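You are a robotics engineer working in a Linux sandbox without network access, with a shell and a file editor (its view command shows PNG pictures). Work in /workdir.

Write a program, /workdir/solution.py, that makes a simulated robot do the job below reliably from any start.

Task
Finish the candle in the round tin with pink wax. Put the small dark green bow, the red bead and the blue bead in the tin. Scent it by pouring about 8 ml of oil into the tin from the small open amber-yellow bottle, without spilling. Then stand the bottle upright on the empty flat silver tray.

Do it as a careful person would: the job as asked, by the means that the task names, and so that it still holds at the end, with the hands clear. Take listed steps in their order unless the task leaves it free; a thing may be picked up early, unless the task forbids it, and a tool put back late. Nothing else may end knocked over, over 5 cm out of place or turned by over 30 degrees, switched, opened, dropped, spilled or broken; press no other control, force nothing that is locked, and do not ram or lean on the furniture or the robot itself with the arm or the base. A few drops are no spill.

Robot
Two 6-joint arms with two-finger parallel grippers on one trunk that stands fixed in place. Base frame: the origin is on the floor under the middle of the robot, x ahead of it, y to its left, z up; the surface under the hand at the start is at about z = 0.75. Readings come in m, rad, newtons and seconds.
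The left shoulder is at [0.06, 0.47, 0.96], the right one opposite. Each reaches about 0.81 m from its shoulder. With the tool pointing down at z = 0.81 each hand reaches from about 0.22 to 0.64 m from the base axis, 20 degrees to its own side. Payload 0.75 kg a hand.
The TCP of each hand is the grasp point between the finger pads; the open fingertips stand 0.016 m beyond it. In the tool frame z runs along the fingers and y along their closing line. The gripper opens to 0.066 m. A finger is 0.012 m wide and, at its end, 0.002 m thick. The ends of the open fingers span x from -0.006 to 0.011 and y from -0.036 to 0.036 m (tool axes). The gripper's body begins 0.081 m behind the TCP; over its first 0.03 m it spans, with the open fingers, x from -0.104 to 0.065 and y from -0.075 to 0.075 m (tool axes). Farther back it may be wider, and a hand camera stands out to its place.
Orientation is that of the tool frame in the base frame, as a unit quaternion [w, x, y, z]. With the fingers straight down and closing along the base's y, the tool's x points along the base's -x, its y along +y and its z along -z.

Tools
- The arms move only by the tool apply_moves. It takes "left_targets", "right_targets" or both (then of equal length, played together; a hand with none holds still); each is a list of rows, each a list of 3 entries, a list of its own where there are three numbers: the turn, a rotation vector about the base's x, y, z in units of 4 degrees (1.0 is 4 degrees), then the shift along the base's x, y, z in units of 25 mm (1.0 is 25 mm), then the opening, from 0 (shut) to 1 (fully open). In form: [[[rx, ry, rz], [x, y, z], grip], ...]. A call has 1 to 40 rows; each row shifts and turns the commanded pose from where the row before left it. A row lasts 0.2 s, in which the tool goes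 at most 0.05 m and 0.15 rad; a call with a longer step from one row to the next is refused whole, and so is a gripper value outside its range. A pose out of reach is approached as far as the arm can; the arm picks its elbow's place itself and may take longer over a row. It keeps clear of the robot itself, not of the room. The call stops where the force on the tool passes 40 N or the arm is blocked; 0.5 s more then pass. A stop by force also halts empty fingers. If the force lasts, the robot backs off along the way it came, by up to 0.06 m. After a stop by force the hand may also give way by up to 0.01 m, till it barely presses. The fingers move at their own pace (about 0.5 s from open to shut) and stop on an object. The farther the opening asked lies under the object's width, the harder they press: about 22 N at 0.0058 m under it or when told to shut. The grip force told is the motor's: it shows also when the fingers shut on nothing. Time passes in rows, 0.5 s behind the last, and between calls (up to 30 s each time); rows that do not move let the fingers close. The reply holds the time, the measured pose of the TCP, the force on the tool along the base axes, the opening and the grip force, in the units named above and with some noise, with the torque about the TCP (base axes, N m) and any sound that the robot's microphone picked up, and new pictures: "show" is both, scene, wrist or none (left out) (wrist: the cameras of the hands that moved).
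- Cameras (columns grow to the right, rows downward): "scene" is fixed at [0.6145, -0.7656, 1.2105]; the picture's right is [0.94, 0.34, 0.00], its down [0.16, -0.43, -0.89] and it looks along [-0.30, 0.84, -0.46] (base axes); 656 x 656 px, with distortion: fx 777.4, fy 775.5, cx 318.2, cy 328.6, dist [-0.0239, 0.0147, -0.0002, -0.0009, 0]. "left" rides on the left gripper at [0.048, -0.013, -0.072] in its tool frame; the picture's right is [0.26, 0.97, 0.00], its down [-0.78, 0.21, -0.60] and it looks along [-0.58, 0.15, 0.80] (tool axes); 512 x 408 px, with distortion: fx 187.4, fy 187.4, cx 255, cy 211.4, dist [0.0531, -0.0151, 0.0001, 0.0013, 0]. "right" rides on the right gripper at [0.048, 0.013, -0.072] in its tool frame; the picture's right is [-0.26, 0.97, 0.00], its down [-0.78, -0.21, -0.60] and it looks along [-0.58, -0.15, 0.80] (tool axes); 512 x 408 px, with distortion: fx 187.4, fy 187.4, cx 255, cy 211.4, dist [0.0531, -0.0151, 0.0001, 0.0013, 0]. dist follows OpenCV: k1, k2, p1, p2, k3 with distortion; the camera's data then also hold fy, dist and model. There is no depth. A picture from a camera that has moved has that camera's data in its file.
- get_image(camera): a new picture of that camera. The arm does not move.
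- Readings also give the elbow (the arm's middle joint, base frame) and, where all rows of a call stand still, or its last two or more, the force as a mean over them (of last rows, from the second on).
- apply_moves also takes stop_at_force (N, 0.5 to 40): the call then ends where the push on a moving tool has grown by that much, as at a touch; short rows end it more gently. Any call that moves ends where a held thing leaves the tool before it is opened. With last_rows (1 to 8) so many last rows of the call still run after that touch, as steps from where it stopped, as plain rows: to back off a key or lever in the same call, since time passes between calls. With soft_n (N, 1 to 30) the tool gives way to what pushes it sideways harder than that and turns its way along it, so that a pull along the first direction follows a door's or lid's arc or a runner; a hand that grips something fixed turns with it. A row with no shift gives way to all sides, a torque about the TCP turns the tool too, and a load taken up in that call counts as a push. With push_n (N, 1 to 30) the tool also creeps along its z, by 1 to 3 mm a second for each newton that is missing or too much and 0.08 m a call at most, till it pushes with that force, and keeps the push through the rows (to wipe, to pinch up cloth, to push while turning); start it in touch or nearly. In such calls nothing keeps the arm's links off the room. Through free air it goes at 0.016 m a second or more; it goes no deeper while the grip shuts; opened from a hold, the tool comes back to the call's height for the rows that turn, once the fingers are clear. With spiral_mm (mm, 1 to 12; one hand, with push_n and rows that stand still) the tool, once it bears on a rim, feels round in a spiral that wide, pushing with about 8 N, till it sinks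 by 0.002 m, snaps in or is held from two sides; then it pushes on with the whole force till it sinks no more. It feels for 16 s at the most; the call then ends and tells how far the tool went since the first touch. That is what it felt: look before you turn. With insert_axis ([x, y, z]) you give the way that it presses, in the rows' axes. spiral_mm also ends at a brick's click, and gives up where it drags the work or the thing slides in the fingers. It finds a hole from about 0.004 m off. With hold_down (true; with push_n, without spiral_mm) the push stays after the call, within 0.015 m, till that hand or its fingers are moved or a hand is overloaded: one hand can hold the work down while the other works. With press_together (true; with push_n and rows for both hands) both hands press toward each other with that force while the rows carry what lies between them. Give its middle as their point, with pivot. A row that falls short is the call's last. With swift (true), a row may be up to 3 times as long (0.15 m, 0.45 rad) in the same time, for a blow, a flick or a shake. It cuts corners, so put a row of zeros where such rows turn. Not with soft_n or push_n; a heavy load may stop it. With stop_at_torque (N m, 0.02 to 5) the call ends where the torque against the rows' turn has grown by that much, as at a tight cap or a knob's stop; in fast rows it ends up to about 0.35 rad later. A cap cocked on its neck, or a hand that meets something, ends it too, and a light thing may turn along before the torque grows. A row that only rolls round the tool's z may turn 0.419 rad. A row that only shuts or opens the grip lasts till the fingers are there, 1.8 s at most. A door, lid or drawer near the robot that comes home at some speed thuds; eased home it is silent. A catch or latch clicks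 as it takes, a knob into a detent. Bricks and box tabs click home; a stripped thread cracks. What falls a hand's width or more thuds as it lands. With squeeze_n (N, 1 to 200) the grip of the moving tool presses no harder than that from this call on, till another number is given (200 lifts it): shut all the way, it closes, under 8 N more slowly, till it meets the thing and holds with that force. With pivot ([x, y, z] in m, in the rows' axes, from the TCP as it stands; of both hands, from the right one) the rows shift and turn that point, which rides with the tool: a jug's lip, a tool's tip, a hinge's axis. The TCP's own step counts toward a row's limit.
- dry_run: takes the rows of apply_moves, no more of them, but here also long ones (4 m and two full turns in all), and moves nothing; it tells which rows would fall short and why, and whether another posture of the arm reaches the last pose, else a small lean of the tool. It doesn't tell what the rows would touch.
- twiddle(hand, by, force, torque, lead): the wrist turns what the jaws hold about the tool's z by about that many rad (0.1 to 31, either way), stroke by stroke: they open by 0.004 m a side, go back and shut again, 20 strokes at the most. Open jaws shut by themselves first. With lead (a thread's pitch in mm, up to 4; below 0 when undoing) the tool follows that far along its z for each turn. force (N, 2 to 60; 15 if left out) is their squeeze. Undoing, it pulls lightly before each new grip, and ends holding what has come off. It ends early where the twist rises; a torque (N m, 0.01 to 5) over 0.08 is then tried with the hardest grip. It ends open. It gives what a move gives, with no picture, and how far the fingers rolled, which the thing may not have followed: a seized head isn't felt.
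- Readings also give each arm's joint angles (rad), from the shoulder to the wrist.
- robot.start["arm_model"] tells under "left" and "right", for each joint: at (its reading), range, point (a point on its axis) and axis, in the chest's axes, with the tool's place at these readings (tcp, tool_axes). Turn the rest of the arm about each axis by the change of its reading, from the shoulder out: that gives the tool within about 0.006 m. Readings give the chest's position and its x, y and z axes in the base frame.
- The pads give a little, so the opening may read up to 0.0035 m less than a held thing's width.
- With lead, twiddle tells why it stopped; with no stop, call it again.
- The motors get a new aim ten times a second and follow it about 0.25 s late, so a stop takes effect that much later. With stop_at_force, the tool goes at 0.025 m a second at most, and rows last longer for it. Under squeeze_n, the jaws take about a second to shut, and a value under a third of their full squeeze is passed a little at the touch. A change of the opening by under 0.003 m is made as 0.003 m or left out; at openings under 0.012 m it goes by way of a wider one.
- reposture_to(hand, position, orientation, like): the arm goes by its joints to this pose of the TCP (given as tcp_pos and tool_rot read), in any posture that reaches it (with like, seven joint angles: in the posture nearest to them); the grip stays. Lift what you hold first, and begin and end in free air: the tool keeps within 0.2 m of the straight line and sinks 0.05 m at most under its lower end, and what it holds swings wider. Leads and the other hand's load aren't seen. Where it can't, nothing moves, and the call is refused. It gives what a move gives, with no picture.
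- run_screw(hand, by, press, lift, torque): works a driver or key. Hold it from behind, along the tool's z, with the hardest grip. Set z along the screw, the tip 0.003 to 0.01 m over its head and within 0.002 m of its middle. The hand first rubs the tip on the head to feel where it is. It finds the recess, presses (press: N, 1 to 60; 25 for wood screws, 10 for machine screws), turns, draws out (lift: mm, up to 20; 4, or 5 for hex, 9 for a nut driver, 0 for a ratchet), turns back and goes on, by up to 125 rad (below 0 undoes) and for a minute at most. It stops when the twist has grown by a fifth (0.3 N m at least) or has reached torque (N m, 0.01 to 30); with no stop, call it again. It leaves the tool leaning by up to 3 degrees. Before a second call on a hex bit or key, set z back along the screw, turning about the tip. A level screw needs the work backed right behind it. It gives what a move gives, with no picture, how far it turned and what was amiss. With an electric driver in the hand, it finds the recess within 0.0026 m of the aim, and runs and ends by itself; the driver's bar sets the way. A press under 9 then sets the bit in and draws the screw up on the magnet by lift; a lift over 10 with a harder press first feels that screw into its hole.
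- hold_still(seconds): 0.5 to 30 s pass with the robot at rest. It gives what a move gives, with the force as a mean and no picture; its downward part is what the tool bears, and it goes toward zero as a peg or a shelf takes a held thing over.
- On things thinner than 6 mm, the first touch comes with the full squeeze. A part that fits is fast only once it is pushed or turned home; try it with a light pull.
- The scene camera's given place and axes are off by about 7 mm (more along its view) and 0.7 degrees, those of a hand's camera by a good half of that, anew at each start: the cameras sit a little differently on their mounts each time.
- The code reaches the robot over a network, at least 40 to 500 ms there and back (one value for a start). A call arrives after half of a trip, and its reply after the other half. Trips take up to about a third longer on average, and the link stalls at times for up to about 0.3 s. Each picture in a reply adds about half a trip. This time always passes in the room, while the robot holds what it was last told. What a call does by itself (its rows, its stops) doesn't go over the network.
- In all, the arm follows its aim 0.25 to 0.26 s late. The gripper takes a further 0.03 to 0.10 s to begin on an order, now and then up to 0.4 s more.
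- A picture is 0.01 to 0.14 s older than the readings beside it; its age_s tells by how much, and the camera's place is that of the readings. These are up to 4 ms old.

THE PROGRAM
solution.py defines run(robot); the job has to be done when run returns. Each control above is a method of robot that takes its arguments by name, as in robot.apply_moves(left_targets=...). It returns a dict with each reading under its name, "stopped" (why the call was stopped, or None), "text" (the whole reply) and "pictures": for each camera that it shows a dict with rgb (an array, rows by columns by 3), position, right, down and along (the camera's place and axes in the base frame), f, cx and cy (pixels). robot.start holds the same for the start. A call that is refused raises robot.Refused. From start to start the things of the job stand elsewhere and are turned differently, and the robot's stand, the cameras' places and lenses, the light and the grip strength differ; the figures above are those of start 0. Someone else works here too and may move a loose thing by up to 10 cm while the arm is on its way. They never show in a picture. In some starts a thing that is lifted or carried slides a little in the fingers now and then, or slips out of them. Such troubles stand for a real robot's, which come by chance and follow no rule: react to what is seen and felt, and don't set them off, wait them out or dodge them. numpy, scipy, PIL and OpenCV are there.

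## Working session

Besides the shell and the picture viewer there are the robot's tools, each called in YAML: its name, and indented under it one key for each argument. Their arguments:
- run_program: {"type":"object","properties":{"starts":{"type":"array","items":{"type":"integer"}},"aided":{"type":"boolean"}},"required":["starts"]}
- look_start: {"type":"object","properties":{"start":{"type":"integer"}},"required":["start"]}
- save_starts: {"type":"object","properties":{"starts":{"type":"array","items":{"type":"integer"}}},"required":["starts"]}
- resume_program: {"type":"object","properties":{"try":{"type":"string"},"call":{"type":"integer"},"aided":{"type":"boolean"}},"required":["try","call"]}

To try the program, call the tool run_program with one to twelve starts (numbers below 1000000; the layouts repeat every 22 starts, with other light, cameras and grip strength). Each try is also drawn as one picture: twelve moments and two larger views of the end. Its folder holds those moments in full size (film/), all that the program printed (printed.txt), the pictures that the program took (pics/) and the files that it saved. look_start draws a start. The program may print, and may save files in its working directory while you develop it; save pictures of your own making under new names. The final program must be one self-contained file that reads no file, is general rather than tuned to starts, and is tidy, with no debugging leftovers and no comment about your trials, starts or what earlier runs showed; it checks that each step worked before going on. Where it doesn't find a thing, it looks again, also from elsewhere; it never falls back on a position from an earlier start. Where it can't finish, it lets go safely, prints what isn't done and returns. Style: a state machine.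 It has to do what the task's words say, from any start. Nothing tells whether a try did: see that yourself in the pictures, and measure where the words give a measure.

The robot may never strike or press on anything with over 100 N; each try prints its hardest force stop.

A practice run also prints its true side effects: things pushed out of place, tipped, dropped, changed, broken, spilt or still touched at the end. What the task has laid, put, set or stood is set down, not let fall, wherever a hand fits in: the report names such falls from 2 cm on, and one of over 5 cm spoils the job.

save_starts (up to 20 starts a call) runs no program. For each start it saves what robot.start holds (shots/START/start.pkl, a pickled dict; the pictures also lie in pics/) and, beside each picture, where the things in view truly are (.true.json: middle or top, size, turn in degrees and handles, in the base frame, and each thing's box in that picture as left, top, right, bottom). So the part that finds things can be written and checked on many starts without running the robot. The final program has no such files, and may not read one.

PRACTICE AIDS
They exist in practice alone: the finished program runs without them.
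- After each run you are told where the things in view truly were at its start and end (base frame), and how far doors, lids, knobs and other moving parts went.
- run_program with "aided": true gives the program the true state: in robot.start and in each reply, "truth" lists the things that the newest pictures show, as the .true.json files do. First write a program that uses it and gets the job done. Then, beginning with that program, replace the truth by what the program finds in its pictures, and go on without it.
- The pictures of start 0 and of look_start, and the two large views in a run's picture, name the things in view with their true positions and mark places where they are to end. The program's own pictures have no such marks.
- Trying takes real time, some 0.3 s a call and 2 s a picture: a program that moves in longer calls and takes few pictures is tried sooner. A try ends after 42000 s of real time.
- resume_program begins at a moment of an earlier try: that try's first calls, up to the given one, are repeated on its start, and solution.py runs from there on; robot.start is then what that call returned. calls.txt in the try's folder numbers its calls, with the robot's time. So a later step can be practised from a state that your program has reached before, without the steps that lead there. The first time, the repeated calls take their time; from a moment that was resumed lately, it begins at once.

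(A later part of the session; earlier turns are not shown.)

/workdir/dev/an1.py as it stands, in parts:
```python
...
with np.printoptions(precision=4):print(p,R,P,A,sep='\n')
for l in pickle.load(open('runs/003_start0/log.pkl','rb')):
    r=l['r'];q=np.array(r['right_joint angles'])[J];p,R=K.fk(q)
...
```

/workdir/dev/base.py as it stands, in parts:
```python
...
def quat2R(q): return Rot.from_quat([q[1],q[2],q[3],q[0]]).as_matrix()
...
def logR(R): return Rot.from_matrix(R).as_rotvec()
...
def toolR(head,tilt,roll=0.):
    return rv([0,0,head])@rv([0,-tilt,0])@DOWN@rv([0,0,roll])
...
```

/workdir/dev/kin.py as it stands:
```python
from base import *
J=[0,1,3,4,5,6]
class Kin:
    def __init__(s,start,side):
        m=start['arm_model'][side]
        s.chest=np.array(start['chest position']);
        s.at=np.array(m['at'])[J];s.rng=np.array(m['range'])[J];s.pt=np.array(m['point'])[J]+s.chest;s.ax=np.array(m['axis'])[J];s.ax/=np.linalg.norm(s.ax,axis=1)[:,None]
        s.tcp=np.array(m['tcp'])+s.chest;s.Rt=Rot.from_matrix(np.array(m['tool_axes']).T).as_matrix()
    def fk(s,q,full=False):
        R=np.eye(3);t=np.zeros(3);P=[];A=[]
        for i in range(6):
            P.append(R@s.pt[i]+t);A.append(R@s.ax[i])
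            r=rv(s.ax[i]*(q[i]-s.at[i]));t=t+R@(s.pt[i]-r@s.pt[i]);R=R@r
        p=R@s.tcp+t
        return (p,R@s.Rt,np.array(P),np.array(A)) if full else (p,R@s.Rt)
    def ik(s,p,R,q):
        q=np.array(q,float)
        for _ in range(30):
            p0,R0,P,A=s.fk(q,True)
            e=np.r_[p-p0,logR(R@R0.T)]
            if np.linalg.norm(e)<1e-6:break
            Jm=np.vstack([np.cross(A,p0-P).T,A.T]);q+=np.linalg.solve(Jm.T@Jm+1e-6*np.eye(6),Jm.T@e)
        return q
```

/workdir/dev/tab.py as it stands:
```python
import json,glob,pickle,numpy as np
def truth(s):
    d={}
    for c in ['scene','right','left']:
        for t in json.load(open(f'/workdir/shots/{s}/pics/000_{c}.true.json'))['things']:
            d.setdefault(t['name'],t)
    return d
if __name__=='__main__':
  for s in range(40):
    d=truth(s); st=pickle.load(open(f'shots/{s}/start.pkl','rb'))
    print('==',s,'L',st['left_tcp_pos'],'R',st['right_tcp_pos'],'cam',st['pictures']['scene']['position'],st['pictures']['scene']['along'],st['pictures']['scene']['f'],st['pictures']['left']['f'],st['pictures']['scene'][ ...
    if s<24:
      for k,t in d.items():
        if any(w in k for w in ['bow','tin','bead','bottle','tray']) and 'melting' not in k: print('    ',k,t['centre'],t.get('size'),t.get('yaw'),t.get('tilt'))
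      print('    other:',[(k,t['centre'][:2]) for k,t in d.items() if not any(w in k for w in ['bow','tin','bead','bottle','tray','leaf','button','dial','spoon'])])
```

```bash
cd /workdir; cat > dev/an2.py <<'E'
import sys;sys.path.insert(0,'dev')
from kin import *
import cv2
from scipy.optimize import least_squares
np.set_printoptions(precision=1,suppress=True,linewidth=190)
log=pickle.load(open('runs/004_start0/log.pkl','rb'))
r=log[3]['r'];print(r.keys());t=r['truth'];print(type(t), t if not isinstance(t,list) else t[:3]);print(r['pictures']['right'].keys())
E
python3 dev/an2.py | cut -c1-1500; ls runs/004_start0/pics | head -12
```

```text
dict_keys(['stopped', 'text', 't', 'left_tcp_pos', 'left_tool_rot', 'left_ft_force', 'left_ft_torque', 'left_gripper_width', 'left_grasp_force', 'left_joint angles', 'left_elbow', 'right_tcp_pos', 'right_tool_rot', 'right_ft_force', 'right_ft_torque', 'right_gripper_width', 'right_grasp_force', 'right_joint angles', 'right_elbow', "right joints allow a turn about the tool's z of", 'chest position', 'chest axes', 'truth', 'pictures'])
<class 'list'> [{'name': 'green resin bow', 'centre': [0.488, -0.269, 0.752], 'size': [0.02, 0.012, 0.005], 'yaw': -41.0, 'tilt': 0, 'foot_top_z': [0.75, 0.755]}, {'name': 'candle tin', 'centre': [0.537, -0.193, 0.763], 'size': [0.058, 0.056, 0.026], 'yaw': 66.0, 'tilt': 0, 'foot_top_z': [0.75, 0.776]}, {'name': 'red glass bead', 'centre': [0.297, -0.093, 0.757], 'size': [0.014, 0.013, 0.013], 'yaw': 19.0, 'tilt': 0, 'foot_top_z': [0.75, 0.763]}]
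dict_keys(['position', 'right', 'down', 'along', 'f', 'cx', 'cy', 'fy', 'dist', 'model', 'age_s', 'rgb'])
000_left.json
000_left.png
000_right.json
000_right.png
000_scene.json
000_scene.png
001_right.json
001_right.png
001_scene.json
001_scene.png
002_right.json
002_right.png
```

```bash
cd /workdir; cat > dev/reg.py <<'E'
import cv2,numpy as np,pickle,json
from scipy.spatial.transform import Rotation as Rot
from scipy.optimize import least_squares
def rv(v): return Rot.from_rotvec(v).as_matrix()
class Cam:
    def __init__(s,p):
        s.rgb=p['rgb'];s.c=np.array(p['position'],float);s.R=Rot.from_matrix(np.array([p['right'],p['down'],p['along']]).T).as_matrix()
        s.f=np.array([p['f'],p['fy']]);s.pp=np.array([p['cx'],p['cy']]);s.d=np.array(p['dist']);s.c0=s.c.copy();s.R0=s.R.copy()
    def proj(s,X,d=None):
        R,c=(s.R,s.c) if d is None else (rv(d[:3])@s.R,s.c+d[3:])
        P=(np.asarray(X)-c)@R;z=np.maximum(P[...,2],1e-3);x=P[...,0]/z;y=P[...,1]/z;r=np.minimum(x*x+y*y,3.5)
        k=1+s.d[0]*r+s.d[1]*r*r
        return np.stack([x*k+2*s.d[2]*x*y+s.d[3]*(r+2*x*x),y*k+s.d[2]*(r+2*y*y)+2*s.d[3]*x*y],-1)*s.f+s.pp
    def ray(s,u):
        K=np.array([[s.f[0],0,s.pp[0]],[0,s.f[1],s.pp[1]],[0,0,1]]);u=np.asarray(u,float)
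        n=cv2.undistortPointsIter(u.reshape(-1,1,2),K,s.d,None,None,(3,20,1e-4)).reshape(u.shape)
        d=np.concatenate([n,np.ones(n.shape[:-1]+(1,))],-1)@s.R.T
        return d/np.linalg.norm(d,axis=-1,keepdims=True)
    def hit(s,u,z):
        d=s.ray(u);return s.c+d*((z-s.c[2])/d[...,2])[...,None]
    def move(s,d): s.R=rv(d[:3])@s.R;s.c=s.c+d[3:]
    def pnp(s,X,U,st=0.006,sr=0.06):
        r=least_squares(lambda d:np.r_[(s.proj(X,d)-U).ravel()/.5,d[3:]/st,d[:3]/sr],np.zeros(6),loss='soft_l1');s.move(r.x)
    def err(s): return np.r_[np.degrees(Rot.from_matrix(s.R@s.R0.T).as_rotvec()),(s.c-s.c0)*1e3]
RES=0.001
GX,GY=np.meshgrid(np.arange(0.22,0.68,RES),np.arange(-0.50,0.55,RES),indexing='ij')
def grid(off): return np.stack([GX+off[0],GY+off[1],np.full_like(GX,0.75)],-1)
def rect(cam,G):
    u=cam.proj(G).astype(np.float32);h,w=cam.rgb.shape[:2]
    im=cv2.remap(cam.rgb,u[...,0],u[...,1],cv2.INTER_CUBIC).astype(np.float32)
    ok=(u[...,0]>2)&(u[...,0]<w-3)&(u[...,1]>2)&(u[...,1]<h-3)&(((G-cam.c)@cam.R[:,2])>0.02)
    r,g,b=[im[...,i] for i in range(3)]
    ok&=(r>60)&(r>1.3*b)&(g>1.15*b)
    ok=cv2.erode(ok.astype(np.uint8),np.ones((5,5),np.uint8))>0
    return np.log(r+g+b+10),ok
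def band(L,ok,s):
    m=ok.astype(np.float32);g=lambda a,s:cv2.GaussianBlur(a,(0,0),s)
    return np.where(ok,g(L*m,s)/(g(m,s)+1e-6)-g(L*m,4*s)/(g(m,4*s)+1e-6),0)
def align(cam,M,Mok,off,scales=(3,2,1.2,.8),st=0.02,sr=0.1,it=4):
    G=grid(off)
    L,ok=rect(cam,G);ok&=Mok
    if ok.sum()<2000: return 0,0
    ii,jj=np.nonzero(ok);sl=(slice(max(ii.min()-15,0),ii.max()+15),slice(max(jj.min()-15,0),jj.max()+15));G=G[sl];M=M[sl];Mok=Mok[sl]
    for s in scales:
        for _ in range(it):
            L,ok=rect(cam,G);ok&=Mok
            A=band(L,ok,s);B=band(M,ok,s);k=cv2.erode(ok.astype(np.uint8),np.ones((3,3),np.uint8))>0
            k[::2]=False
            gx,gy=np.gradient((A+B)/2,RES);D=G[k]-cam.c
            g=np.stack([gx[k],gy[k],-(gx[k]*D[:,0]+gy[k]*D[:,1])/D[:,2]],-1)
            Jm=np.hstack([np.cross(D,g),g]);a=A[k];b=B[k]
            dist=np.linalg.norm(D,axis=1);mmpp=dist**2/-D[:,2]/cam.f[0]*1e3
            w0=1/(1+(mmpp/(1.5*s))**4)
            e=a*np.sqrt((w0*b*b).sum()/(w0*a*a).sum())-b;sg=np.sqrt((w0*e*e).sum()/w0.sum())
            w=w0/(1+(e/(1.5*sg))**2)/sg**2/(20*s*s)
            P=np.diag([1/sr**2]*3+[1/st**2]*3);x=cam.err()*np.r_[[np.pi/180]*3,[1e-3]*3]
            H=(Jm*w[:,None]).T@Jm+P
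            d=np.linalg.solve(H,(Jm*w[:,None]).T@e-P@x);cam.move(d)
    cam.cov=np.linalg.inv(H)
    return (w0*a*b).sum()/np.sqrt((w0*a*a).sum()*(w0*b*b).sum()),ok.sum()
E
cat > dev/mkmap.py <<'E'
import sys;sys.path.insert(0,'dev')
from reg import *
from tab import truth
np.set_printoptions(precision=2,suppress=True,linewidth=190)
cams=[];offs=[];XU=[]
for s in range(40):
    st=pickle.load(open(f'shots/{s}/start.pkl','rb'));c=Cam(st['pictures']['scene'])
    T=json.load(open(f'shots/{s}/pics/000_scene.true.json'))['things']
    T=[t for t in T if 'box' in t and any(k in t['name'] for k in['bead','bow','cap','dial'])]
    X=np.array([t['centre'] for t in T]);U=np.array([[(t['box'][0]+t['box'][2])/2,(t['box'][1]+t['box'][3])/2] for t in T])
    c.pnp(X,U,0.007,0.012);cams.append(c);XU.append((X,U));offs.append(np.array(truth(s)['white glass bead']['centre'][:2])-[0.48,-0.26])
for it in range(5):
    S=0;W=0
    for c,o in zip(cams,offs):
        G=grid(o);L,ok=rect(c,G);D=G-c.c;w=ok*((-D[...,2]*c.f[0]/1e3/(D*D).sum(-1))**3)*np.minimum(cv2.distanceTransform(ok.astype(np.uint8),2,3)/10,1)
        m=ok.astype(np.float32);L=L-cv2.GaussianBlur(L*m,(0,0),20)/(cv2.GaussianBlur(m,(0,0),20)+1e-6)
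        S=S+w*L;W=W+w
    M=(S/(W+1e-9)).astype(np.float32);Mok=W>0.5
    if it==4:break
    q=[align(c,M,Mok,o,scales=(2,1.2) if it<2 else (1,),st=0.007,sr=0.012,it=3)[0] for c,o in zip(cams,offs)]
    # residual of landmarks on the plane
    E=np.vstack([c.hit(U,X[:,2])-X for c,(X,U) in zip(cams,XU)]);Eu=np.vstack([c.proj(X)-U for c,(X,U) in zip(cams,XU)])
    print(it,np.mean(q),np.min(q),E.mean(0)*1e3,E.std(0)*1e3,Eu.mean(0),Eu.std(0))
np.savez('dev/map.npz',M=M,Mok=Mok);cv2.imwrite('viz/map.png',np.clip(128+M*600,0,255)*Mok)
print(np.array([c.err() for c in cams]).std(0),np.array([c.err() for c in cams]).mean(0))
E
time python3 dev/mkmap.py
```

```text
0 0.8592863358098137 0.7487690817287015 [-0.06 -0.09  0.  ] [1.24 1.09 0.  ] [-0.18 -0.12] [0.66 1.07]
1 0.8807318526291061 0.7741146917505446 [-0.05 -0.11  0.  ] [1.26 1.16 0.  ] [-0.2  -0.16] [0.69 1.09]
2 0.906061882659855 0.8080293817095763 [-0.05 -0.12 -0.  ] [1.26 1.17 0.  ] [-0.2  -0.18] [0.69 1.09]
3 0.9062823416976216 0.8101239108669374 [-0.05 -0.13 -0.  ] [1.26 1.18 0.  ] [-0.19 -0.18] [0.7  1.09]
[0.32 0.33 0.28 5.45 5.78 5.64] [-0.04 -0.04 -0.14  0.03 -0.27  0.35][ WARN:0@73.837] global loadsave.cpp:1063 imwrite_ Unsupported depth image for selected encoder is fallbacked to CV_8U.

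real	1m14.011s
user	2m2.001s
sys	0m7.863s
```

View /workdir/viz/map.png

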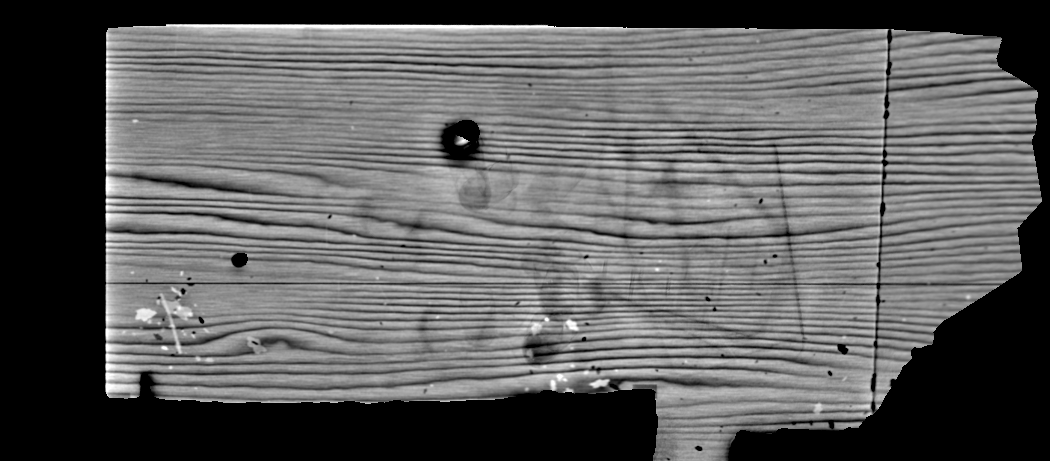

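```bash
cd /workdir; cat >> dev/reg.py <<'E'
_m=None
def true_pose(p,off,init=None):
    """dev only: true pose of a picture from the bench map"""
    global _m
    if _m is None:
        z=np.load('/workdir/dev/map.npz');_m=(z['M'],z['Mok'])
    M,Mok=_m
    best=None
    if init is not None:
        c=Cam(p);c.move(init);q,n=align(c,M,Mok,off,scales=(2,1.2,.8),it=3,st=0.01)
        if q>0.7: c.q=q;return c
        best=(q,c)
    B=band(M,Mok,1.5).astype(np.float32);G=grid(off);cands=[]
    for yaw in (-6,-3,0,3,6):
      for rx,ry in ((0,0),(3,0),(-3,0),(0,3),(0,-3)):
        c=Cam(p);d=c.R[:,2];ctr=c.hit(c.pp+[0,-80],0.75);c.move(np.r_[np.radians([rx,ry,yaw]),0,0,0]);c.move(np.r_[0,0,0,ctr-c.hit(c.pp+[0,-80],0.75)])
        i,j=int((ctr[0]-G[0,0,0])/RES),int((ctr[1]-G[0,0,1])/RES);i=np.clip(i,120,G.shape[0]-121);j=np.clip(j,150,G.shape[1]-151)
        L,ok=rect(c,G[i-85:i+85,j-110:j+110]);A=band(L,ok,1.5).astype(np.float32)
        if ok.sum()<1500: continue
        Bs=B[i-120:i+120,j-145:j+145]
        cc=cv2.matchTemplate(Bs,A,cv2.TM_CCORR)/np.sqrt(np.maximum(cv2.matchTemplate(Bs*Bs,ok.astype(np.float32),cv2.TM_CCORR),1e-2)*(A*A).sum())
        k=np.unravel_index(cc.argmax(),cc.shape);c.move(np.r_[0,0,0,(k[0]-35)*RES,(k[1]-35)*RES,0]);cands.append((cc.max(),c))
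    for _,c in sorted(cands,key=lambda t:-t[0])[:3]:
        q,n=align(c,M,Mok,off,scales=(2,1.2,.8),it=4,st=0.01)
        if best is None or q>best[0]:best=(q,c)
        if q>0.7:break
    if best is None: c=Cam(p);c.q=0;return c
    best[1].q=best[0];return best[1]
E
cat > dev/an2.py <<'E'
import sys;sys.path.insert(0,'dev')
from reg import *
cv2.setNumThreads(1)
np.set_printoptions(precision=1,suppress=True,linewidth=190)
run=sys.argv[1]
log=pickle.load(open(f'runs/{run}/log.pkl','rb'));out=[];init=None
for l in log:
    r=l['r'];c=true_pose(r['pictures'][l['side']],(0,-0.05),init)
    if c.q>.7: init=c.err()*np.r_[[np.pi/180]*3,[1e-3]*3]
    print(round(c.q,2),c.err(),np.array(r['right_joint angles']))
    out.append(dict(q=np.array(r['right_joint angles']),p=r['right_tcp_pos'],rot=r['right_tool_rot'],c=c.c,R=c.R,c0=c.c0,R0=c.R0,ncc=c.q,cp=l['cp'],cR=l['cR']))
pickle.dump(out,open(f'runs/{run}/poses.pkl','wb'))
E
export OMP_NUM_THREADS=1; python3 dev/an2.py 004_start22 > /tmp/b.txt & time python3 dev/an2.py 004_start0 > /tmp/a.txt; wait; paste /tmp/a.txt /tmp/b.txt | cut -c1-135 | head -40
```

```text
0.91 [ 4.1  1.8 -4.7 -1.6  3.1  9.7] [ 0.3  0.1  0.   1.6 -0.   1.4  0.3]	0.82 [ 4.3  2.2 -4.2  0.6  2.8  4.1] [ 0.4  0.1  0.   1.6 -0.
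0.91 [ 3.3  3.4 -6.3 -6.2 -4.9  8.8] [ 0.7  0.4  0.   1.6  0.1  1.  -0.4]	0.77 [ 3.8  3.  -5.4 -6.1 -1.6  1.6] [ 0.7  0.4  0.   1.6  0.
0.82 [ 4.1  3.  -6.2 -2.5 -0.7  7.7] [ 0.6  0.3  0.   1.9 -0.4  0.5  0.7]	0.9 [ 4.3  2.4 -6.   2.5 -0.1  1.6] [ 0.5  0.3  0.   1.9 -0.4
0.95 [ 3.2  2.8 -6.5 -4.4 -1.1  8.3] [ 0.7  0.4  0.   1.7  0.   1.1 -0. ]	0.82 [ 3.2  3.2 -5.6 -3.5  2.2  2.7] [ 0.7  0.4  0.   1.7  0.
0.94 [ 3.7  2.9 -5.8  7.1 -0.6 10.1] [ 0.6 -0.   0.   2.2 -0.1  0.7  1.7]	0.83 [ 3.9  2.7 -5.7  8.9 -3.4  4.5] [ 0.6 -0.   0.   2.2 -0.
0.94 [ 3.8  2.9 -6.2  6.3 -1.6  9.9] [ 0.6 -0.   0.   2.1 -0.1  0.7  1.7]	0.82 [ 4.   2.7 -5.7  8.7 -3.9  4.5] [ 0.6 -0.   0.   2.1 -0.
0.93 [ 3.7  2.4 -6.3 -4.4  3.5  8.8] [0.5 0.1 0.  1.9 0.  1.1 0.1]	0.92 [ 3.8  2.5 -5.5 -2.2  4.8  3.1] [0.5 0.1 0.  1.9 0.  1.1 0.1]
0.93 [ 4.2  3.  -5.8 -6.4 -1.5  7.2] [ 0.6  0.3  0.   1.7 -0.1  0.8  0.3]	0.93 [ 4.3  3.  -5.3 -1.8  1.1  2. ] [ 0.6  0.3  0.   1.7 -0.
0.94 [ 3.1  3.  -6.4 -2.6  1.3  8.5] [0.7 0.1 0.  1.9 0.  1.  0.1]	0.93 [ 3.2  3.4 -5.7 -2.5  3.4  3.2] [0.7 0.1 0.  1.9 0.  1.  0.1]
0.95 [ 4.1  3.2 -6.3 -0.8 -0.7  7.5] [ 0.6  0.1  0.   2.1 -0.4  0.4  1.2]	0.62 [ 2.4  2.  -6.7  4.2 30.4  0.9] [ 0.6  0.1  0.   2.1 -0.
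0.95 [ 4.2  2.8 -6.3 -0.3 -0.3  7.4] [ 0.6  0.1  0.   2.1 -0.4  0.4  1.1]	0.33 [ 2.2  2.2 -5.9  4.  35.5  5.9] [ 0.6  0.1  0.   2.1 -0.
0.95 [ 5.   2.5 -6.2 -5.6 -0.1  4.2] [ 0.4 -0.2  0.   2.5  0.6  0.4 -0.9]	0.94 [ 4.9  2.5 -5.6 -1.9  2.8  2.7] [ 0.3 -0.2  0.   2.5  0.
0.9 [ 3.6  2.8 -6.2 -7.6 -3.2  6.8] [ 0.7  0.2  0.   1.8  0.   1.1 -0.4]	0.92 [ 3.4  3.1 -5.5 -6.4  0.5  1.3] [ 0.7  0.2  0.   1.8  0. 
0.92 [ 4.4  2.6 -6.  -2.2  0.5  6.7] [ 0.5  0.3  0.   1.8 -0.3  0.6  0.8]	0.9 [ 4.5  2.5 -5.5  2.8  0.5  3.1] [ 0.5  0.3  0.   1.8 -0.3
0.58 [ 2.6  3.4 -6.8 -6.9 16.2  0.2] [ 0.6  0.3  0.   1.7 -0.2  0.5 -0.6]	0.76 [ 3.6  3.7 -5.7 -4.4 -3.  -1.8] [ 0.7  0.3  0.   1.7 -0.
0.65 [  5.    2.4  -6.1 -12.7 -32.   -0.4] [ 0.6  0.3  0.   1.7 -0.1  0.6 -0.6]	0.81 [ 4.3  3.4 -5.3 -5.1 -4.  -3.4] [ 0.6  0.3  0.   1
0.95 [ 3.3  2.1 -5.9 -4.9  0.7  7.1] [ 0.6  0.2  0.   2.   0.   1.  -0.2]	0.8 [ 3.1  3.1 -6.  -3.2  4.2  2.2] [ 0.6  0.2  0.   2.   0. 
0.58 [  2.    4.8  -7.5  -3.3 -19.6   8.5] [ 0.7 -0.1  0.   2.4 -0.3  0.5  0.2]	0.92 [ 3.6  3.  -6.3 -4.5  2.5 -0.4] [ 0.7 -0.1  0.   2
0.89 [ 4.1  2.8 -5.8 -6.9 -3.3  7.3] [ 0.5  0.3  0.   1.8  0.2  0.6 -0.2]	0.86 [ 4.2  3.  -5.5 -1.5  1.   3.2] [ 0.5  0.3  0.   1.8  0.
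0.91 [ 3.6  2.8 -6.7 -6.9 -7.2  4.2] [ 0.6  0.3  0.   1.8  0.1  0.9 -1.1]	0.82 [ 3.2  2.9 -5.9 -8.3 -3.3 -1.1] [ 0.6  0.3  0.   1.8  0.
0.93 [ 3.3  2.9 -6.3 -6.4 -7.7  3.3] [ 0.6  0.2  0.   1.9  0.1  0.9 -1.1]	0.85 [ 3.2  2.9 -5.8 -8.1 -3.5 -1.6] [ 0.6  0.2  0.   1.9  0.
0.96 [ 4.4  2.2 -6.3 -5.4 -0.1  5.1] [ 0.4  0.2  0.   2.1 -0.   0.5  0. ]	0.87 [ 3.7  2.5 -6.3  0.   5.   1.7] [ 0.4  0.2  0.   2.1 -0.
0.88 [ 4.   3.3 -6.3 -7.2 -6.   5.3] [ 0.7  0.3  0.   1.7 -0.   0.9 -0.3]	0.57 [  3.4   2.1  -5.3 -11.1 -21.1   0.1] [ 0.7  0.3  0.   1
0.95 [ 3.4  2.4 -6.4 -4.   3.9  7.5] [ 0.6  0.   0.   2.2 -0.   0.8  0.2]	0.84 [ 3.5  2.6 -6.1 -1.5  4.9  2.1] [ 0.6  0.   0.   2.2 -0.
0.96 [ 4.1  3.2 -4.9  1.9 -3.4 12.8] [0.5 0.4 0.  1.5 0.1 0.8 1. ]	0.96 [ 4.5  3.1 -4.9  8.4 -2.4  7.6] [0.5 0.4 0.  1.5 0.1 0.8 1. ]
0.96 [ 4.3  3.2 -5.5  4.9 -2.1 14.1] [0.5 0.5 0.  1.5 0.1 0.8 1. ]	0.96 [ 4.4  3.1 -5.   8.6 -2.5  7.6] [0.5 0.4 0.  1.5 0.1 0.8 1. ]
0.92 [ 4.1  2.8 -6.6 -5.9 -2.3  6.3] [ 0.5  0.4  0.   1.7  0.1  0.8 -0.5]	0.91 [ 4.   2.8 -5.7 -3.9  0.7  1.5] [ 0.5  0.4  0.   1.7  0.
0.95 [ 4.8  2.1 -6.  -8.3 -1.2  3. ] [ 0.4  0.3  0.   1.7 -0.   0.9 -0.6]	0.95 [ 4.4  2.2 -5.5 -5.6  0.4 -1.3] [ 0.4  0.3  0.   1.7 -0.
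0.92 [ 4.5  2.6 -5.7 -5.6 -2.5  5.8] [ 0.4  0.2  0.   1.8  0.1  0.6 -0.2]	0.91 [ 4.6  2.7 -5.3 -1.3  0.9  2.3] [ 0.4  0.2  0.   1.8  0.
0.91 [  3.9   3.1  -6.8  -6.  -13.2   0.8] [ 0.6  0.2  0.   2.   0.   0.7 -1.4]	0.89 [ 3.4  3.2 -6.  -7.4 -8.2 -4.1] [ 0.7  0.2  0.   1
0.9 [  3.6   3.4  -6.3  -5.7 -14.1   0.7] [ 0.7  0.2  0.   1.9 -0.   0.7 -1.4]	0.7 [ 3.4  3.3 -5.8 -7.2 -8.3 -4.4] [ 0.7  0.2  0.   1.9
0.75 [  2.8   1.   -5.5 -10.3   1.5   3.9] [ 0.5  0.5  0.   1.4 -0.   1.3 -0.4]	0.95 [ 3.6  2.5 -5.2 -4.6  0.6  1. ] [ 0.5  0.5  0.   1
0.93 [ 4.6  2.7 -5.5 -2.1 -1.   7.8] [0.4 0.3 0.  1.9 0.1 0.5 0.2]	0.93 [ 4.9  2.5 -5.3  3.3  0.2  4.8] [0.4 0.3 0.  1.9 0.1 0.5 0.2]
0.9 [ 3.7  2.9 -6.8 -4.1 -1.7  7.8] [0.7 0.3 0.  1.9 0.  0.8 0. ]	0.88 [ 3.5  3.2 -6.  -2.4  2.1  2.5] [0.7 0.3 0.  1.9 0.  0.8 0. ]
0.92 [ 4.   2.8 -6.7 -3.7  1.1  6.3] [ 0.6 -0.2  0.   2.4 -0.2  0.3  0.5]	0.87 [ 3.8  3.1 -6.3  2.3  4.   3.7] [ 0.6 -0.2  0.   2.4 -0.
0.93 [ 4.2  2.9 -6.5 -4.2  0.2  6. ] [ 0.6 -0.2  0.   2.4 -0.1  0.3  0.5]	0.92 [ 4.2  2.9 -6.   1.5  2.2  3.1] [ 0.6 -0.2  0.   2.4 -0.
0.95 [ 3.9  2.1 -5.6 -3.9  0.9  9.1] [ 0.5  0.4  0.   1.5 -0.   1.2  0.4]	0.89 [ 4.   2.5 -5.1  0.3  2.5  3.7] [ 0.5  0.4  0.   1.5 -0.
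0.95 [ 4.3  2.5 -6.8 -9.4 -3.6  1.6] [ 0.4  0.1  0.   1.9 -0.1  0.8 -0.8]	0.94 [ 4.2  2.5 -5.7 -7.4 -0.7 -3.2] [ 0.5  0.1  0.   2.  -0.
0.95 [ 3.7  2.  -5.6 -4.1  1.1  9.1] [ 0.4  0.4  0.   1.7 -0.   1.   0.1]	0.95 [ 3.8  2.3 -5.6 -1.1  3.3  2.3] [ 0.4  0.4  0.   1.7 -0.
0.94 [ 4.5  3.  -5.9 -2.7 -0.9  9.1] [ 0.4  0.1  0.   2.1  0.4  0.5 -0.2]	0.91 [ 4.6  2.9 -5.4  1.8  2.4  5.6] [ 0.4  0.1  0.   2.1  0.
real	0m54.984s
user	0m48.813s
sys	0m5.302s
```

```bash
cd /workdir; cat > dev/an3.py <<'E'
import sys;sys.path.insert(0,'dev')
from kin import *
from scipy.optimize import least_squares
np.set_printoptions(precision=1,suppress=True,linewidth=190)
st=pickle.load(open('shots/0/start.pkl','rb'));K=Kin(st,'right')
for run in sys.argv[1:]:
    D=[d for d in pickle.load(open(f'runs/{run}/poses.pkl','rb')) if d['ncc']>.85]
    for d in D:
        d['Rt']=quat2R(d['rot']);d['Rm']=d['Rt'].T@d['R0'];d['tm']=d['Rt'].T@(d['c0']-d['p'])
    print(run,len(D),np.mean([d['tm'] for d in D],0)*1e3,np.std([d['tm'] for d in D],0)*1e3)
    def fit(name,model,n):
        def res(x):
            o=[]
            for d in D:
                p,R=model(x[6:],d);c=p+R@(d['tm']+x[3:6]);Rc=R@rv(x[:3])@d['Rm']
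                o.append(np.r_[np.degrees(logR(d['R']@Rc.T))*3,(d['c']-c)*1e3])
            return np.r_[np.ravel(o),x*3]
        r=least_squares(res,np.zeros(6+n),loss='soft_l1');e=r.fun[:len(D)*6].reshape(-1,6)/[3,3,3,1,1,1]
        with np.printoptions(precision=2):print(name,'rms',np.sqrt((e**2).mean(0)),'mount',np.degrees(r.x[:3]),r.x[3:6]*1e3)
        print('    x*1e3',r.x[6:]*1e3)
        return e
    fit('const',lambda x,d:(d['p']+x[3:],rv(x[:3])@d['Rt']),6)
    def jo(x,d):
        q=d['q'][J];p0,R0=K.fk(q);p1,R1=K.fk(q+x[:6]);return d['p']+p1-p0,R1@R0.T@d['Rt']
    fit('joint',jo,6)
    def jc(x,d):
        p,R=jo(x,d);return p+x[9:12],rv(x[6:9])@R
    e=fit('joint+const',jc,12)
E
python3 dev/an3.py 004_start0 004_start22
```

```text
004_start0 52 [ 48.4  13.3 -72.9] [0.3 0.3 0.2]
const rms [0.39 0.39 0.53 1.8  2.39 1.49] mount [-0.01 -0.23  3.27] [ 1.83  5.3  -4.74]
    x*1e3 [ 54.3  40.5 -53.5  -1.   -3.3   1.5]
joint rms [0.18 0.23 0.34 1.21 1.26 0.66] mount [-0.07 -0.09  4.56] [ 2.39  7.31 -4.86]
    x*1e3 [-34.5  -5.3   2.7  84.1  10.3 -44.9]
joint+const rms [0.13 0.18 0.33 1.09 1.24 0.59] mount [ 0.06 -0.14 -0.84] [ 3.87  2.63 -6.23]
    x*1e3 [-24.5  -8.3   1.2  73.1  11.6  60.1   6.8   7.2  -3.7   1.3  -2.3  -3. ]
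004_start22 37 [ 47.8  12.8 -72.5] [0.2 0.3 0.2]
const rms [0.37 0.35 0.51 1.61 2.01 1.33] mount [-0.26 -0.08  2.45] [-1.42  6.24  2.18]
    x*1e3 [ 57.3  39.5 -57.2  -1.3  -4.5   2.5]
joint rms [0.18 0.16 0.1  0.58 0.74 0.44] mount [-0.33  0.08 -5.33] [ 1.51 -1.    1.02]
    x*1e3 [-31.6  -6.9   4.9  81.6   8.6 124. ]
joint+const rms [0.13 0.1  0.08 0.34 0.67 0.27] mount [-0.12  0.04  2.17] [-0.54  5.84  0.35]
    x*1e3 [-23.4  -2.2  -3.9  75.8  11.7   0.7   6.    3.3  -2.7  -0.2  -3.6  -1.2]
```

```bash
cd /workdir; cat > dev/an4.py <<'E'
import sys;sys.path.insert(0,'dev')
from kin import *
from tab import truth
np.set_printoptions(precision=1,suppress=True,linewidth=190)
st=pickle.load(open('shots/0/start.pkl','rb'));K=Kin(st,'right')
for run in ['004_start0','004_start22']:
    D=pickle.load(open(f'runs/{run}/poses.pkl','rb'))
    q=np.array([d['q'][J] for d in D]);qc=np.array([K.ik(d['cp'],d['cR'],d['q'][J]) for d in D])
    dq=np.diff(qc,axis=0);e=(qc-q)[1:]*1e3
    for j in range(6):
        a=e[dq[:,j]>.06,j];b=e[dq[:,j]<-.06,j]
        print(run,j,'+',np.percentile(a,[10,50,90]),'-',np.percentile(b,[10,50,90]))
for s in range(40):
    d=truth(s);o=np.array(d['white glass bead']['centre'])-[.48,-.26,.757]
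    if s<22:print(s,o[:2]*1e3,[( (np.array(d[k]['centre'])-o).round(3).tolist(),d[k].get('yaw')) for k in ['steel melting pot','steel stirring spoon'] if k in d])
E
python3 dev/an4.py
```

```text
004_start0 0 + [ 9.5 14.1 21.3] - [-4.   5.5 14.1]
004_start0 1 + [15.1 19.7 24.1] - [-29.2 -18.9  -6.4]
004_start0 2 + [-7.8 -0.1 15.2] - [-34.8 -24.9 -18.9]
004_start0 3 + [-30.6 -11.7   6.7] - [-35.3 -12.8   6.4]
004_start0 4 + [-1.1  9.7 18.2] - [-35.2  -3.4   5.7]
004_start0 5 + [-7.6 16.6 26.9] - [ 4.2 14.3 39.9]
004_start22 0 + [ 6.  13.4 19. ] - [-1.8  4.1 12.3]
004_start22 1 + [15.6 21.  28. ] - [-29.3 -16.3  -6.4]
004_start22 2 + [-4.6  2.8 17.8] - [-30.6 -24.9 -17.6]
004_start22 3 + [-36.1 -11.4   5.3] - [-41.4 -10.    1. ]
004_start22 4 + [-4.   4.5 14.5] - [-38.1 -12.4   1.3]
004_start22 5 + [-4.5 14.  40.7] - [ 3.3 23.6 37.7]
0 [  0. -50.] [([0.669, 0.079, 0.85], -97.0), ([0.678, 0.061, 0.858], 28.0)]
1 [0. 0.] [([0.669, 0.079, 0.85], -97.0), ([0.678, 0.061, 0.858], 28.0)]
2 [0. 0.] [([0.669, 0.079, 0.85], -97.0), ([0.678, 0.061, 0.858], 28.0)]
3 [0. 0.] []
4 [0. 0.] [([0.669, 0.079, 0.85], -97.0), ([0.678, 0.061, 0.858], 28.0)]
5 [  0. -50.] [([0.669, 0.079, 0.85], -97.0), ([0.678, 0.061, 0.858], 28.0)]
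6 [-50.  50.] [([0.669, 0.079, 0.85], -97.0), ([0.678, 0.061, 0.858], 28.0)]
7 [ 0. 50.] [([0.669, 0.079, 0.85], -97.0), ([0.678, 0.061, 0.858], 28.0)]
8 [  0. -50.] [([0.669, 0.079, 0.85], -97.0), ([0.678, 0.061, 0.858], 28.0)]
9 [  0. -50.] []
10 [-50.  50.] [([0.669, 0.079, 0.85], -97.0), ([0.678, 0.061, 0.858], 28.0)]
11 [ 0. 50.] [([0.678, 0.061, 0.858], 28.0)]
12 [  0. -50.] [([0.669, 0.079, 0.85], -97.0), ([0.678, 0.061, 0.858], 28.0)]
13 [  0. -50.] [([0.678, 0.061, 0.858], 28.0)]
14 [  0. -50.] []
15 [50.  0.] [([0.669, 0.079, 0.85], -97.0), ([0.678, 0.061, 0.858], 28.0)]
16 [-50.   0.] [([0.669, 0.079, 0.85], -97.0), ([0.678, 0.061, 0.858], 28.0)]
17 [  0. -50.] [([0.669, 0.079, 0.85], -97.0), ([0.678, 0.061, 0.858], 28.0)]
18 [0. 0.] [([0.669, 0.079, 0.85], -97.0), ([0.678, 0.061, 0.858], 28.0)]
19 [  0. -50.] [([0.669, 0.079, 0.85], -97.0), ([0.678, 0.061, 0.858], 28.0)]
20 [50.  0.] []
21 [0. 0.] [([0.669, 0.079, 0.85], -97.0), ([0.678, 0.061, 0.858], 28.0)]
```

```bash
cd /workdir; cat > dev/an5.py <<'E'
import sys;sys.path.insert(0,'dev')
from kin import *
import matplotlib; matplotlib.use('Agg'); import matplotlib.pyplot as plt
st=pickle.load(open('shots/0/start.pkl','rb'));K=Kin(st,'right')
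fig,ax=plt.subplots(3,6,figsize=(18,9))
for k,run in enumerate(['003_start0','004_start0','004_start22']):
    log=pickle.load(open(f'runs/{run}/log.pkl','rb'));E=[];T=[]
    for l in log:
        r=l['r'];q=K.ik(np.array(r['right_tcp_pos']),quat2R(r['right_tool_rot']),np.array(r['right_joint angles'])[J]);qc=K.ik(l['cp'],l['cR'],q)
        p,R,P,A=K.fk(q,True);Jm=np.vstack([np.cross(A,p-P).T,A.T]);T.append(Jm.T@np.r_[r['right_ft_force'],r['right_ft_torque']]);E.append((qc-q)*1e3)
    E=np.array(E);T=np.array(T)
    for j in range(6): ax[k,j].scatter(E[:,j],T[:,j],c=np.arange(len(E)),cmap='jet',s=12);ax[k,j].grid()
plt.tight_layout();plt.savefig('viz/a.png',dpi=80)
E
python3 dev/an5.py
```

```text
Traceback (most recent call last):
  File "/workdir/dev/an5.py", line 3, in <module>
    import matplotlib; matplotlib.use('Agg'); import matplotlib.pyplot as plt
    ^^^^^^^^^^^^^^^^^
ModuleNotFoundError: No module named 'matplotlib'
```

View /workdir/viz/a.png

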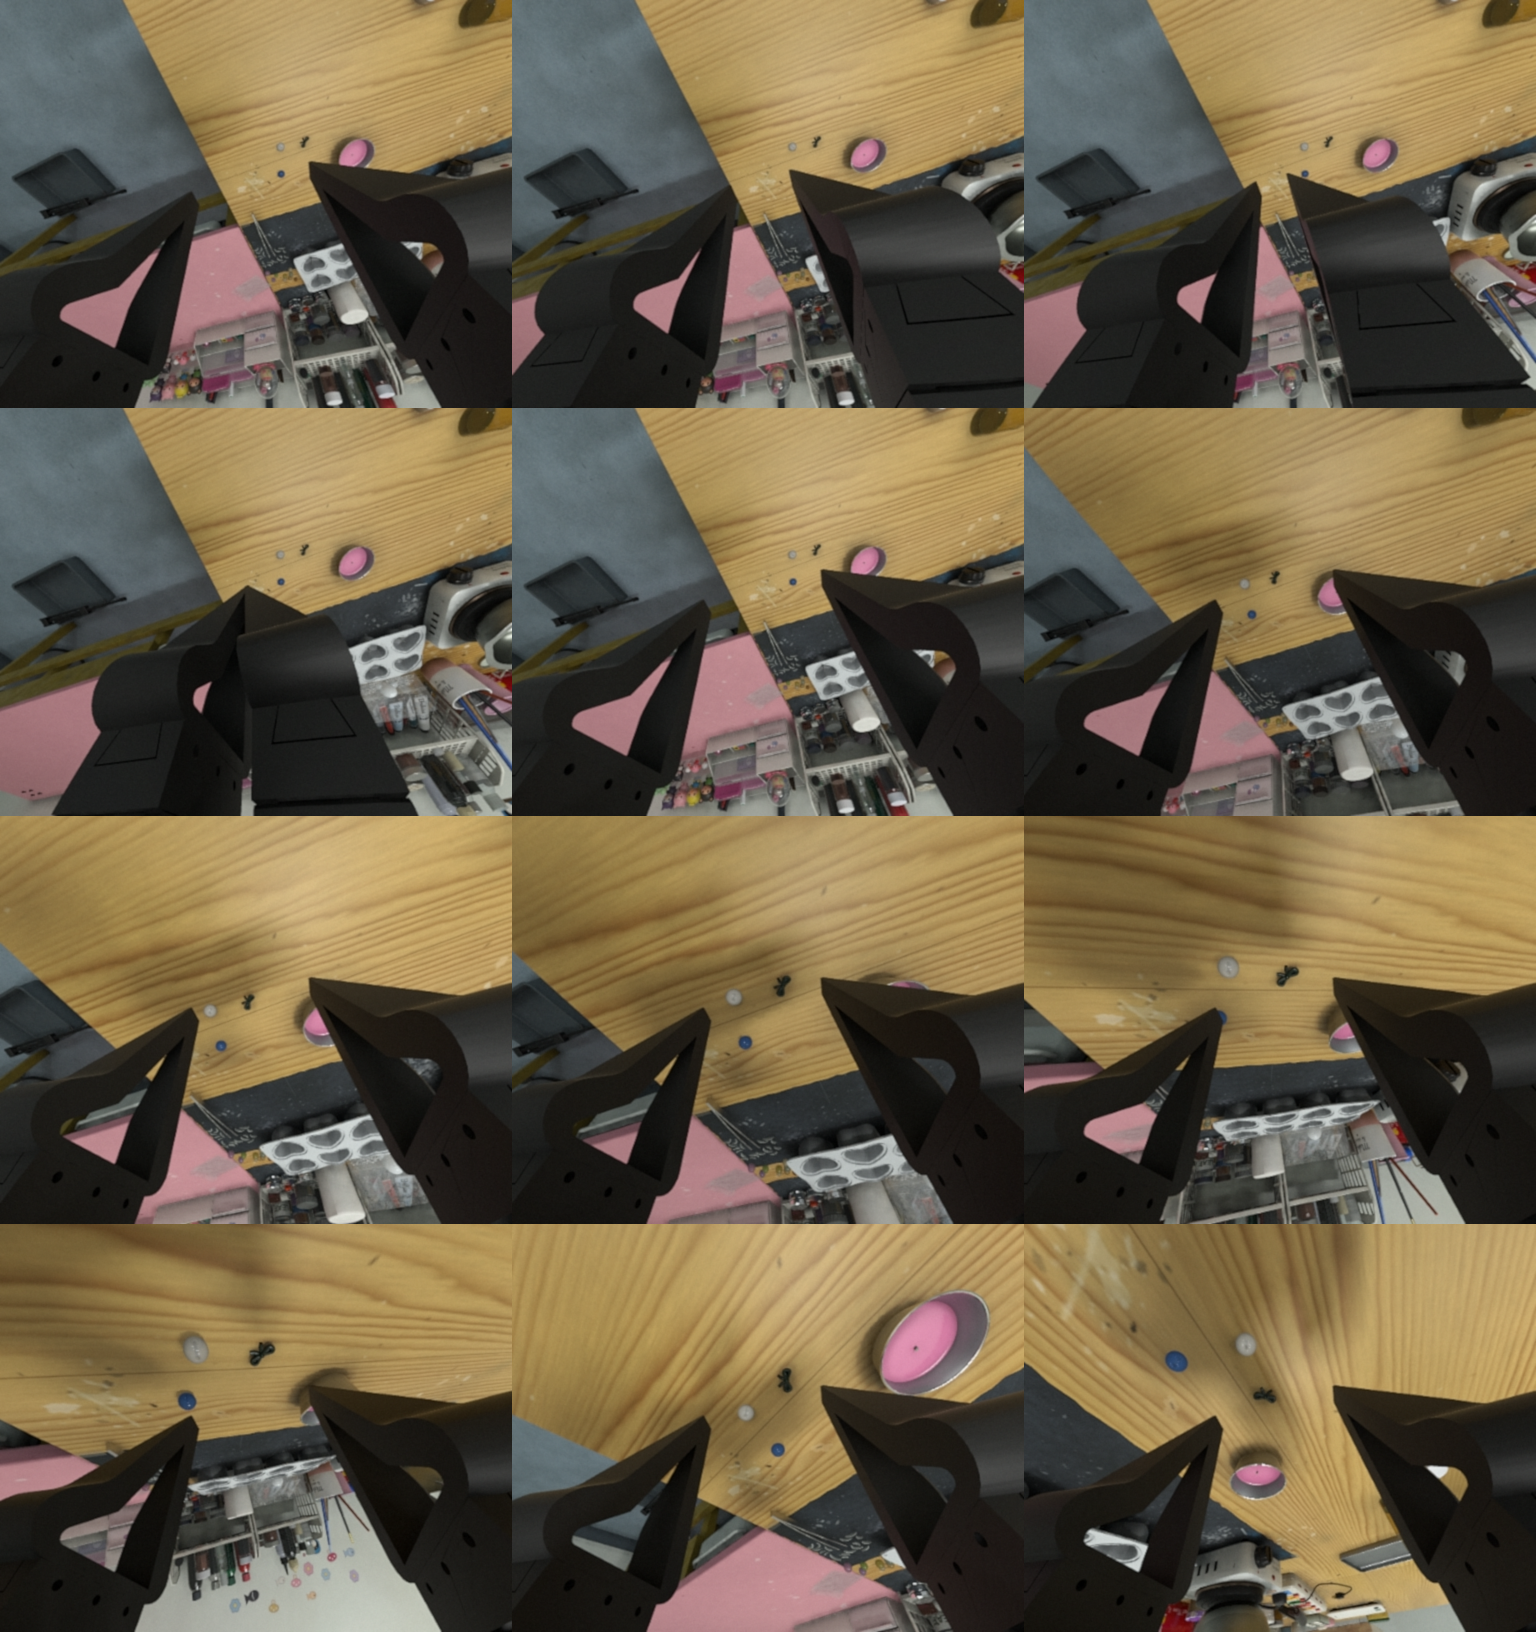

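```bash
cd /workdir; cat > dev/plot.py <<'E'
import cv2,numpy as np
def panel(series,w=260,h=220,title='',line=False):
    im=np.full((h,w,3),255,np.uint8)
    X=np.concatenate([np.asarray(s[0],float) for s in series]);Y=np.concatenate([np.asarray(s[1],float) for s in series])
    x0,x1,y0,y1=np.nanmin(X),np.nanmax(X)+1e-9,np.nanmin(Y),np.nanmax(Y)+1e-9
    f=lambda x,y:(int(10+(x-x0)/(x1-x0)*(w-20)),int(h-20-(y-y0)/(y1-y0)*(h-40)))
    if x0<0<x1:cv2.line(im,f(0,y0),f(0,y1),(200,)*3)
    if y0<0<y1:cv2.line(im,f(x0,0),f(x1,0),(200,)*3)
    cols=[(200,0,0),(0,0,220),(0,150,0),(200,0,200),(0,150,200),(0,0,0),(200,150,0)]
    for k,(x,y) in enumerate(series):
        pr=None
        for i,(a,b) in enumerate(zip(x,y)):
            if np.isnan(a+b):continue
            c=cols[k%7] if len(series)>1 else tuple(int(v) for v in cv2.applyColorMap(np.uint8([[255*i/len(x)]]),cv2.COLORMAP_JET)[0,0])
            cv2.circle(im,f(a,b),2,c,-1)
            if line and pr:cv2.line(im,pr,f(a,b),c)
            pr=f(a,b)
    cv2.putText(im,f'{title} y[{y0:.3g},{y1:.3g}]',(4,12),0,.4,(0,0,0));cv2.putText(im,f'x[{x0:.3g},{x1:.3g}]',(4,h-4),0,.4,(0,0,0));cv2.rectangle(im,(0,0),(w-1,h-1),(0,0,0))
    return im
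def sheet(ims,n,path):
    ims=list(ims)
    while len(ims)%n:ims.append(ims[0]*0)
    cv2.imwrite(path,np.vstack([np.hstack(ims[i:i+n]) for i in range(0,len(ims),n)]))
E
sed -i 's/^import matplotlib.*/from plot import */; s/^fig,ax=.*/ims=[]/; s/for j in range(6): ax.*/ims+=[panel([(E[:,j],T[:,j])],title=f"j{j+1}") for j in range(6)]/; s/^plt.*/sheet(ims,6,"viz\/b.png")/' dev/an5.py; python3 dev/an5.py
```

```text
(no output)
```

View /workdir/viz/b.png

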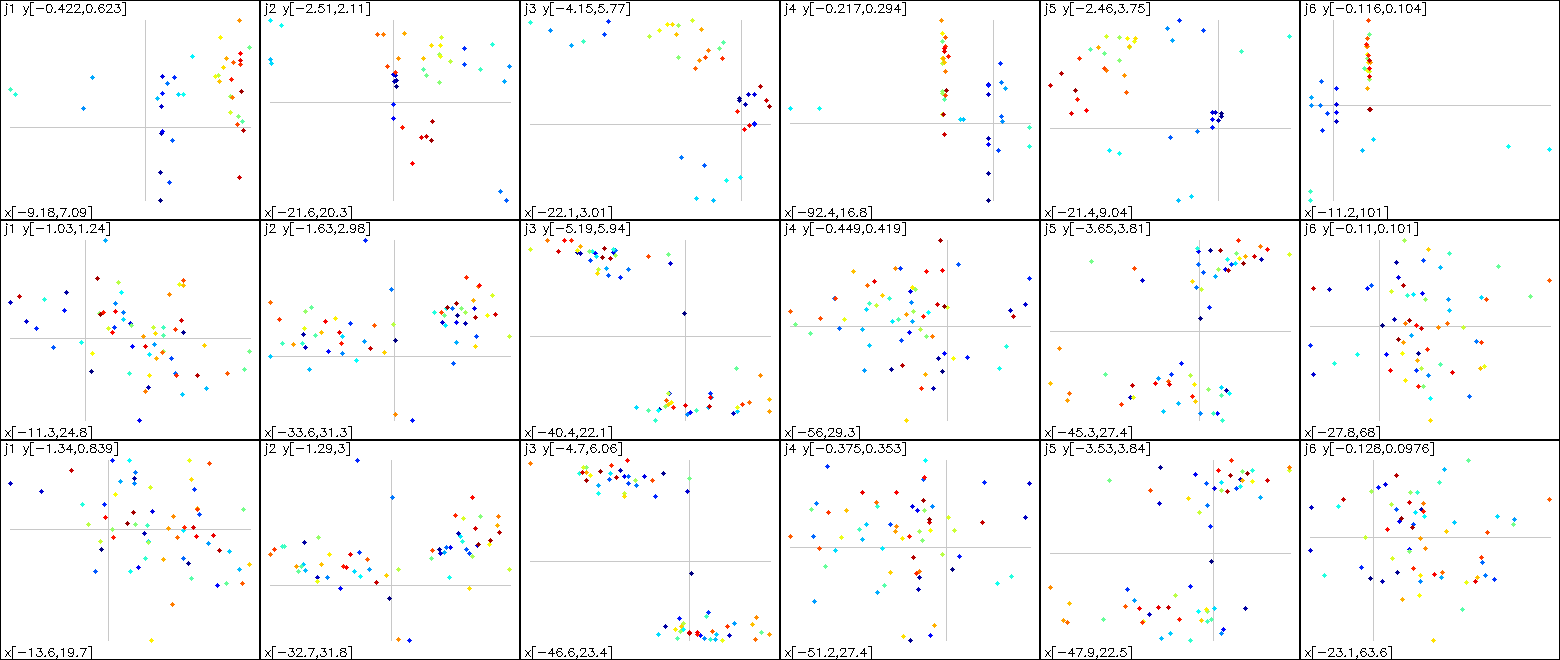

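```bash
cd /workdir; cat > solution.py <<'E'
import sys,os
sys.path.insert(0,'/workdir/dev')
from kin import *
np.set_printoptions(precision=1,suppress=True,linewidth=190)
def run(robot):
    f=open('out.txt','w')
    K=Kin(robot.start,'right');st=robot.start
    def rq(r): return K.ik(np.array(r['right_tcp_pos']),quat2R(r['right_tool_rot']),np.array(r['right_joint angles'])[J])
    aim=rq(st)
    def play(qs):
        nonlocal aim
        rows=[];p,R=K.fk(aim)
        for q in qs:
            p2,R2=K.fk(q);rows.append([list(np.degrees(logR(R2@R.T))/4),list((p2-p)/.025),1.]);p,R=p2,R2
        aim=np.array(qs[-1])
        while rows: r=robot.apply_moves(right_targets=rows[:40]);rows=rows[40:]
        return rq(r),r
    def line(q):
        n=int(np.abs(q-aim).max()/.05)+1
        return [aim+(q-aim)*(i+1)/n for i in range(n)]
    q0=K.ik(np.array([.48,-.25,.86]),toolR(.5,.2),aim)
    for j in range(6):
        q,r=play(line(q0));o=[]
        for d in [60,70,60,50,40,30,20,10,0,-10,-20,-10,0,10,20,30,40]:
            t=q0.copy();t[j]+=d*1e-3;q,r=play([t]);o.append(f'{d}:{(q-q0)[j]*1e3:.0f}')
        print('j',j+1,*o,(t-q)*1e3,file=f)
    rng=np.random.default_rng(0);D=np.array([7,20,15,10,10,10])*1e-3
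    for k in range(14):
        q1=q0+rng.uniform(-1,1,6)*[.2,.1,.1,.4,.25,1.]-[0,.1,.05,0,0,0]
        q,r=play(line(q1));e1=(q1-q)*1e3
        q,r=play([q1]*3);e2=(q1-q)*1e3
        amp=[1.2,-1,.8,-.6,.4,-.2] if k%2 else [1.5,-1.3,1.1,-.9,.7,-.5,.3]
        q,r=play([q1+D*a*[1,1,-1,1,1,1] for a in amp for _ in range(2)]+[q1]);
        print(e1,e2,(q1-q)*1e3,(K.fk(q)[0]-K.fk(q1)[0])*1e3,r['right_ft_force'],file=f)
    f.close()
E
```

```text
(no output)
```

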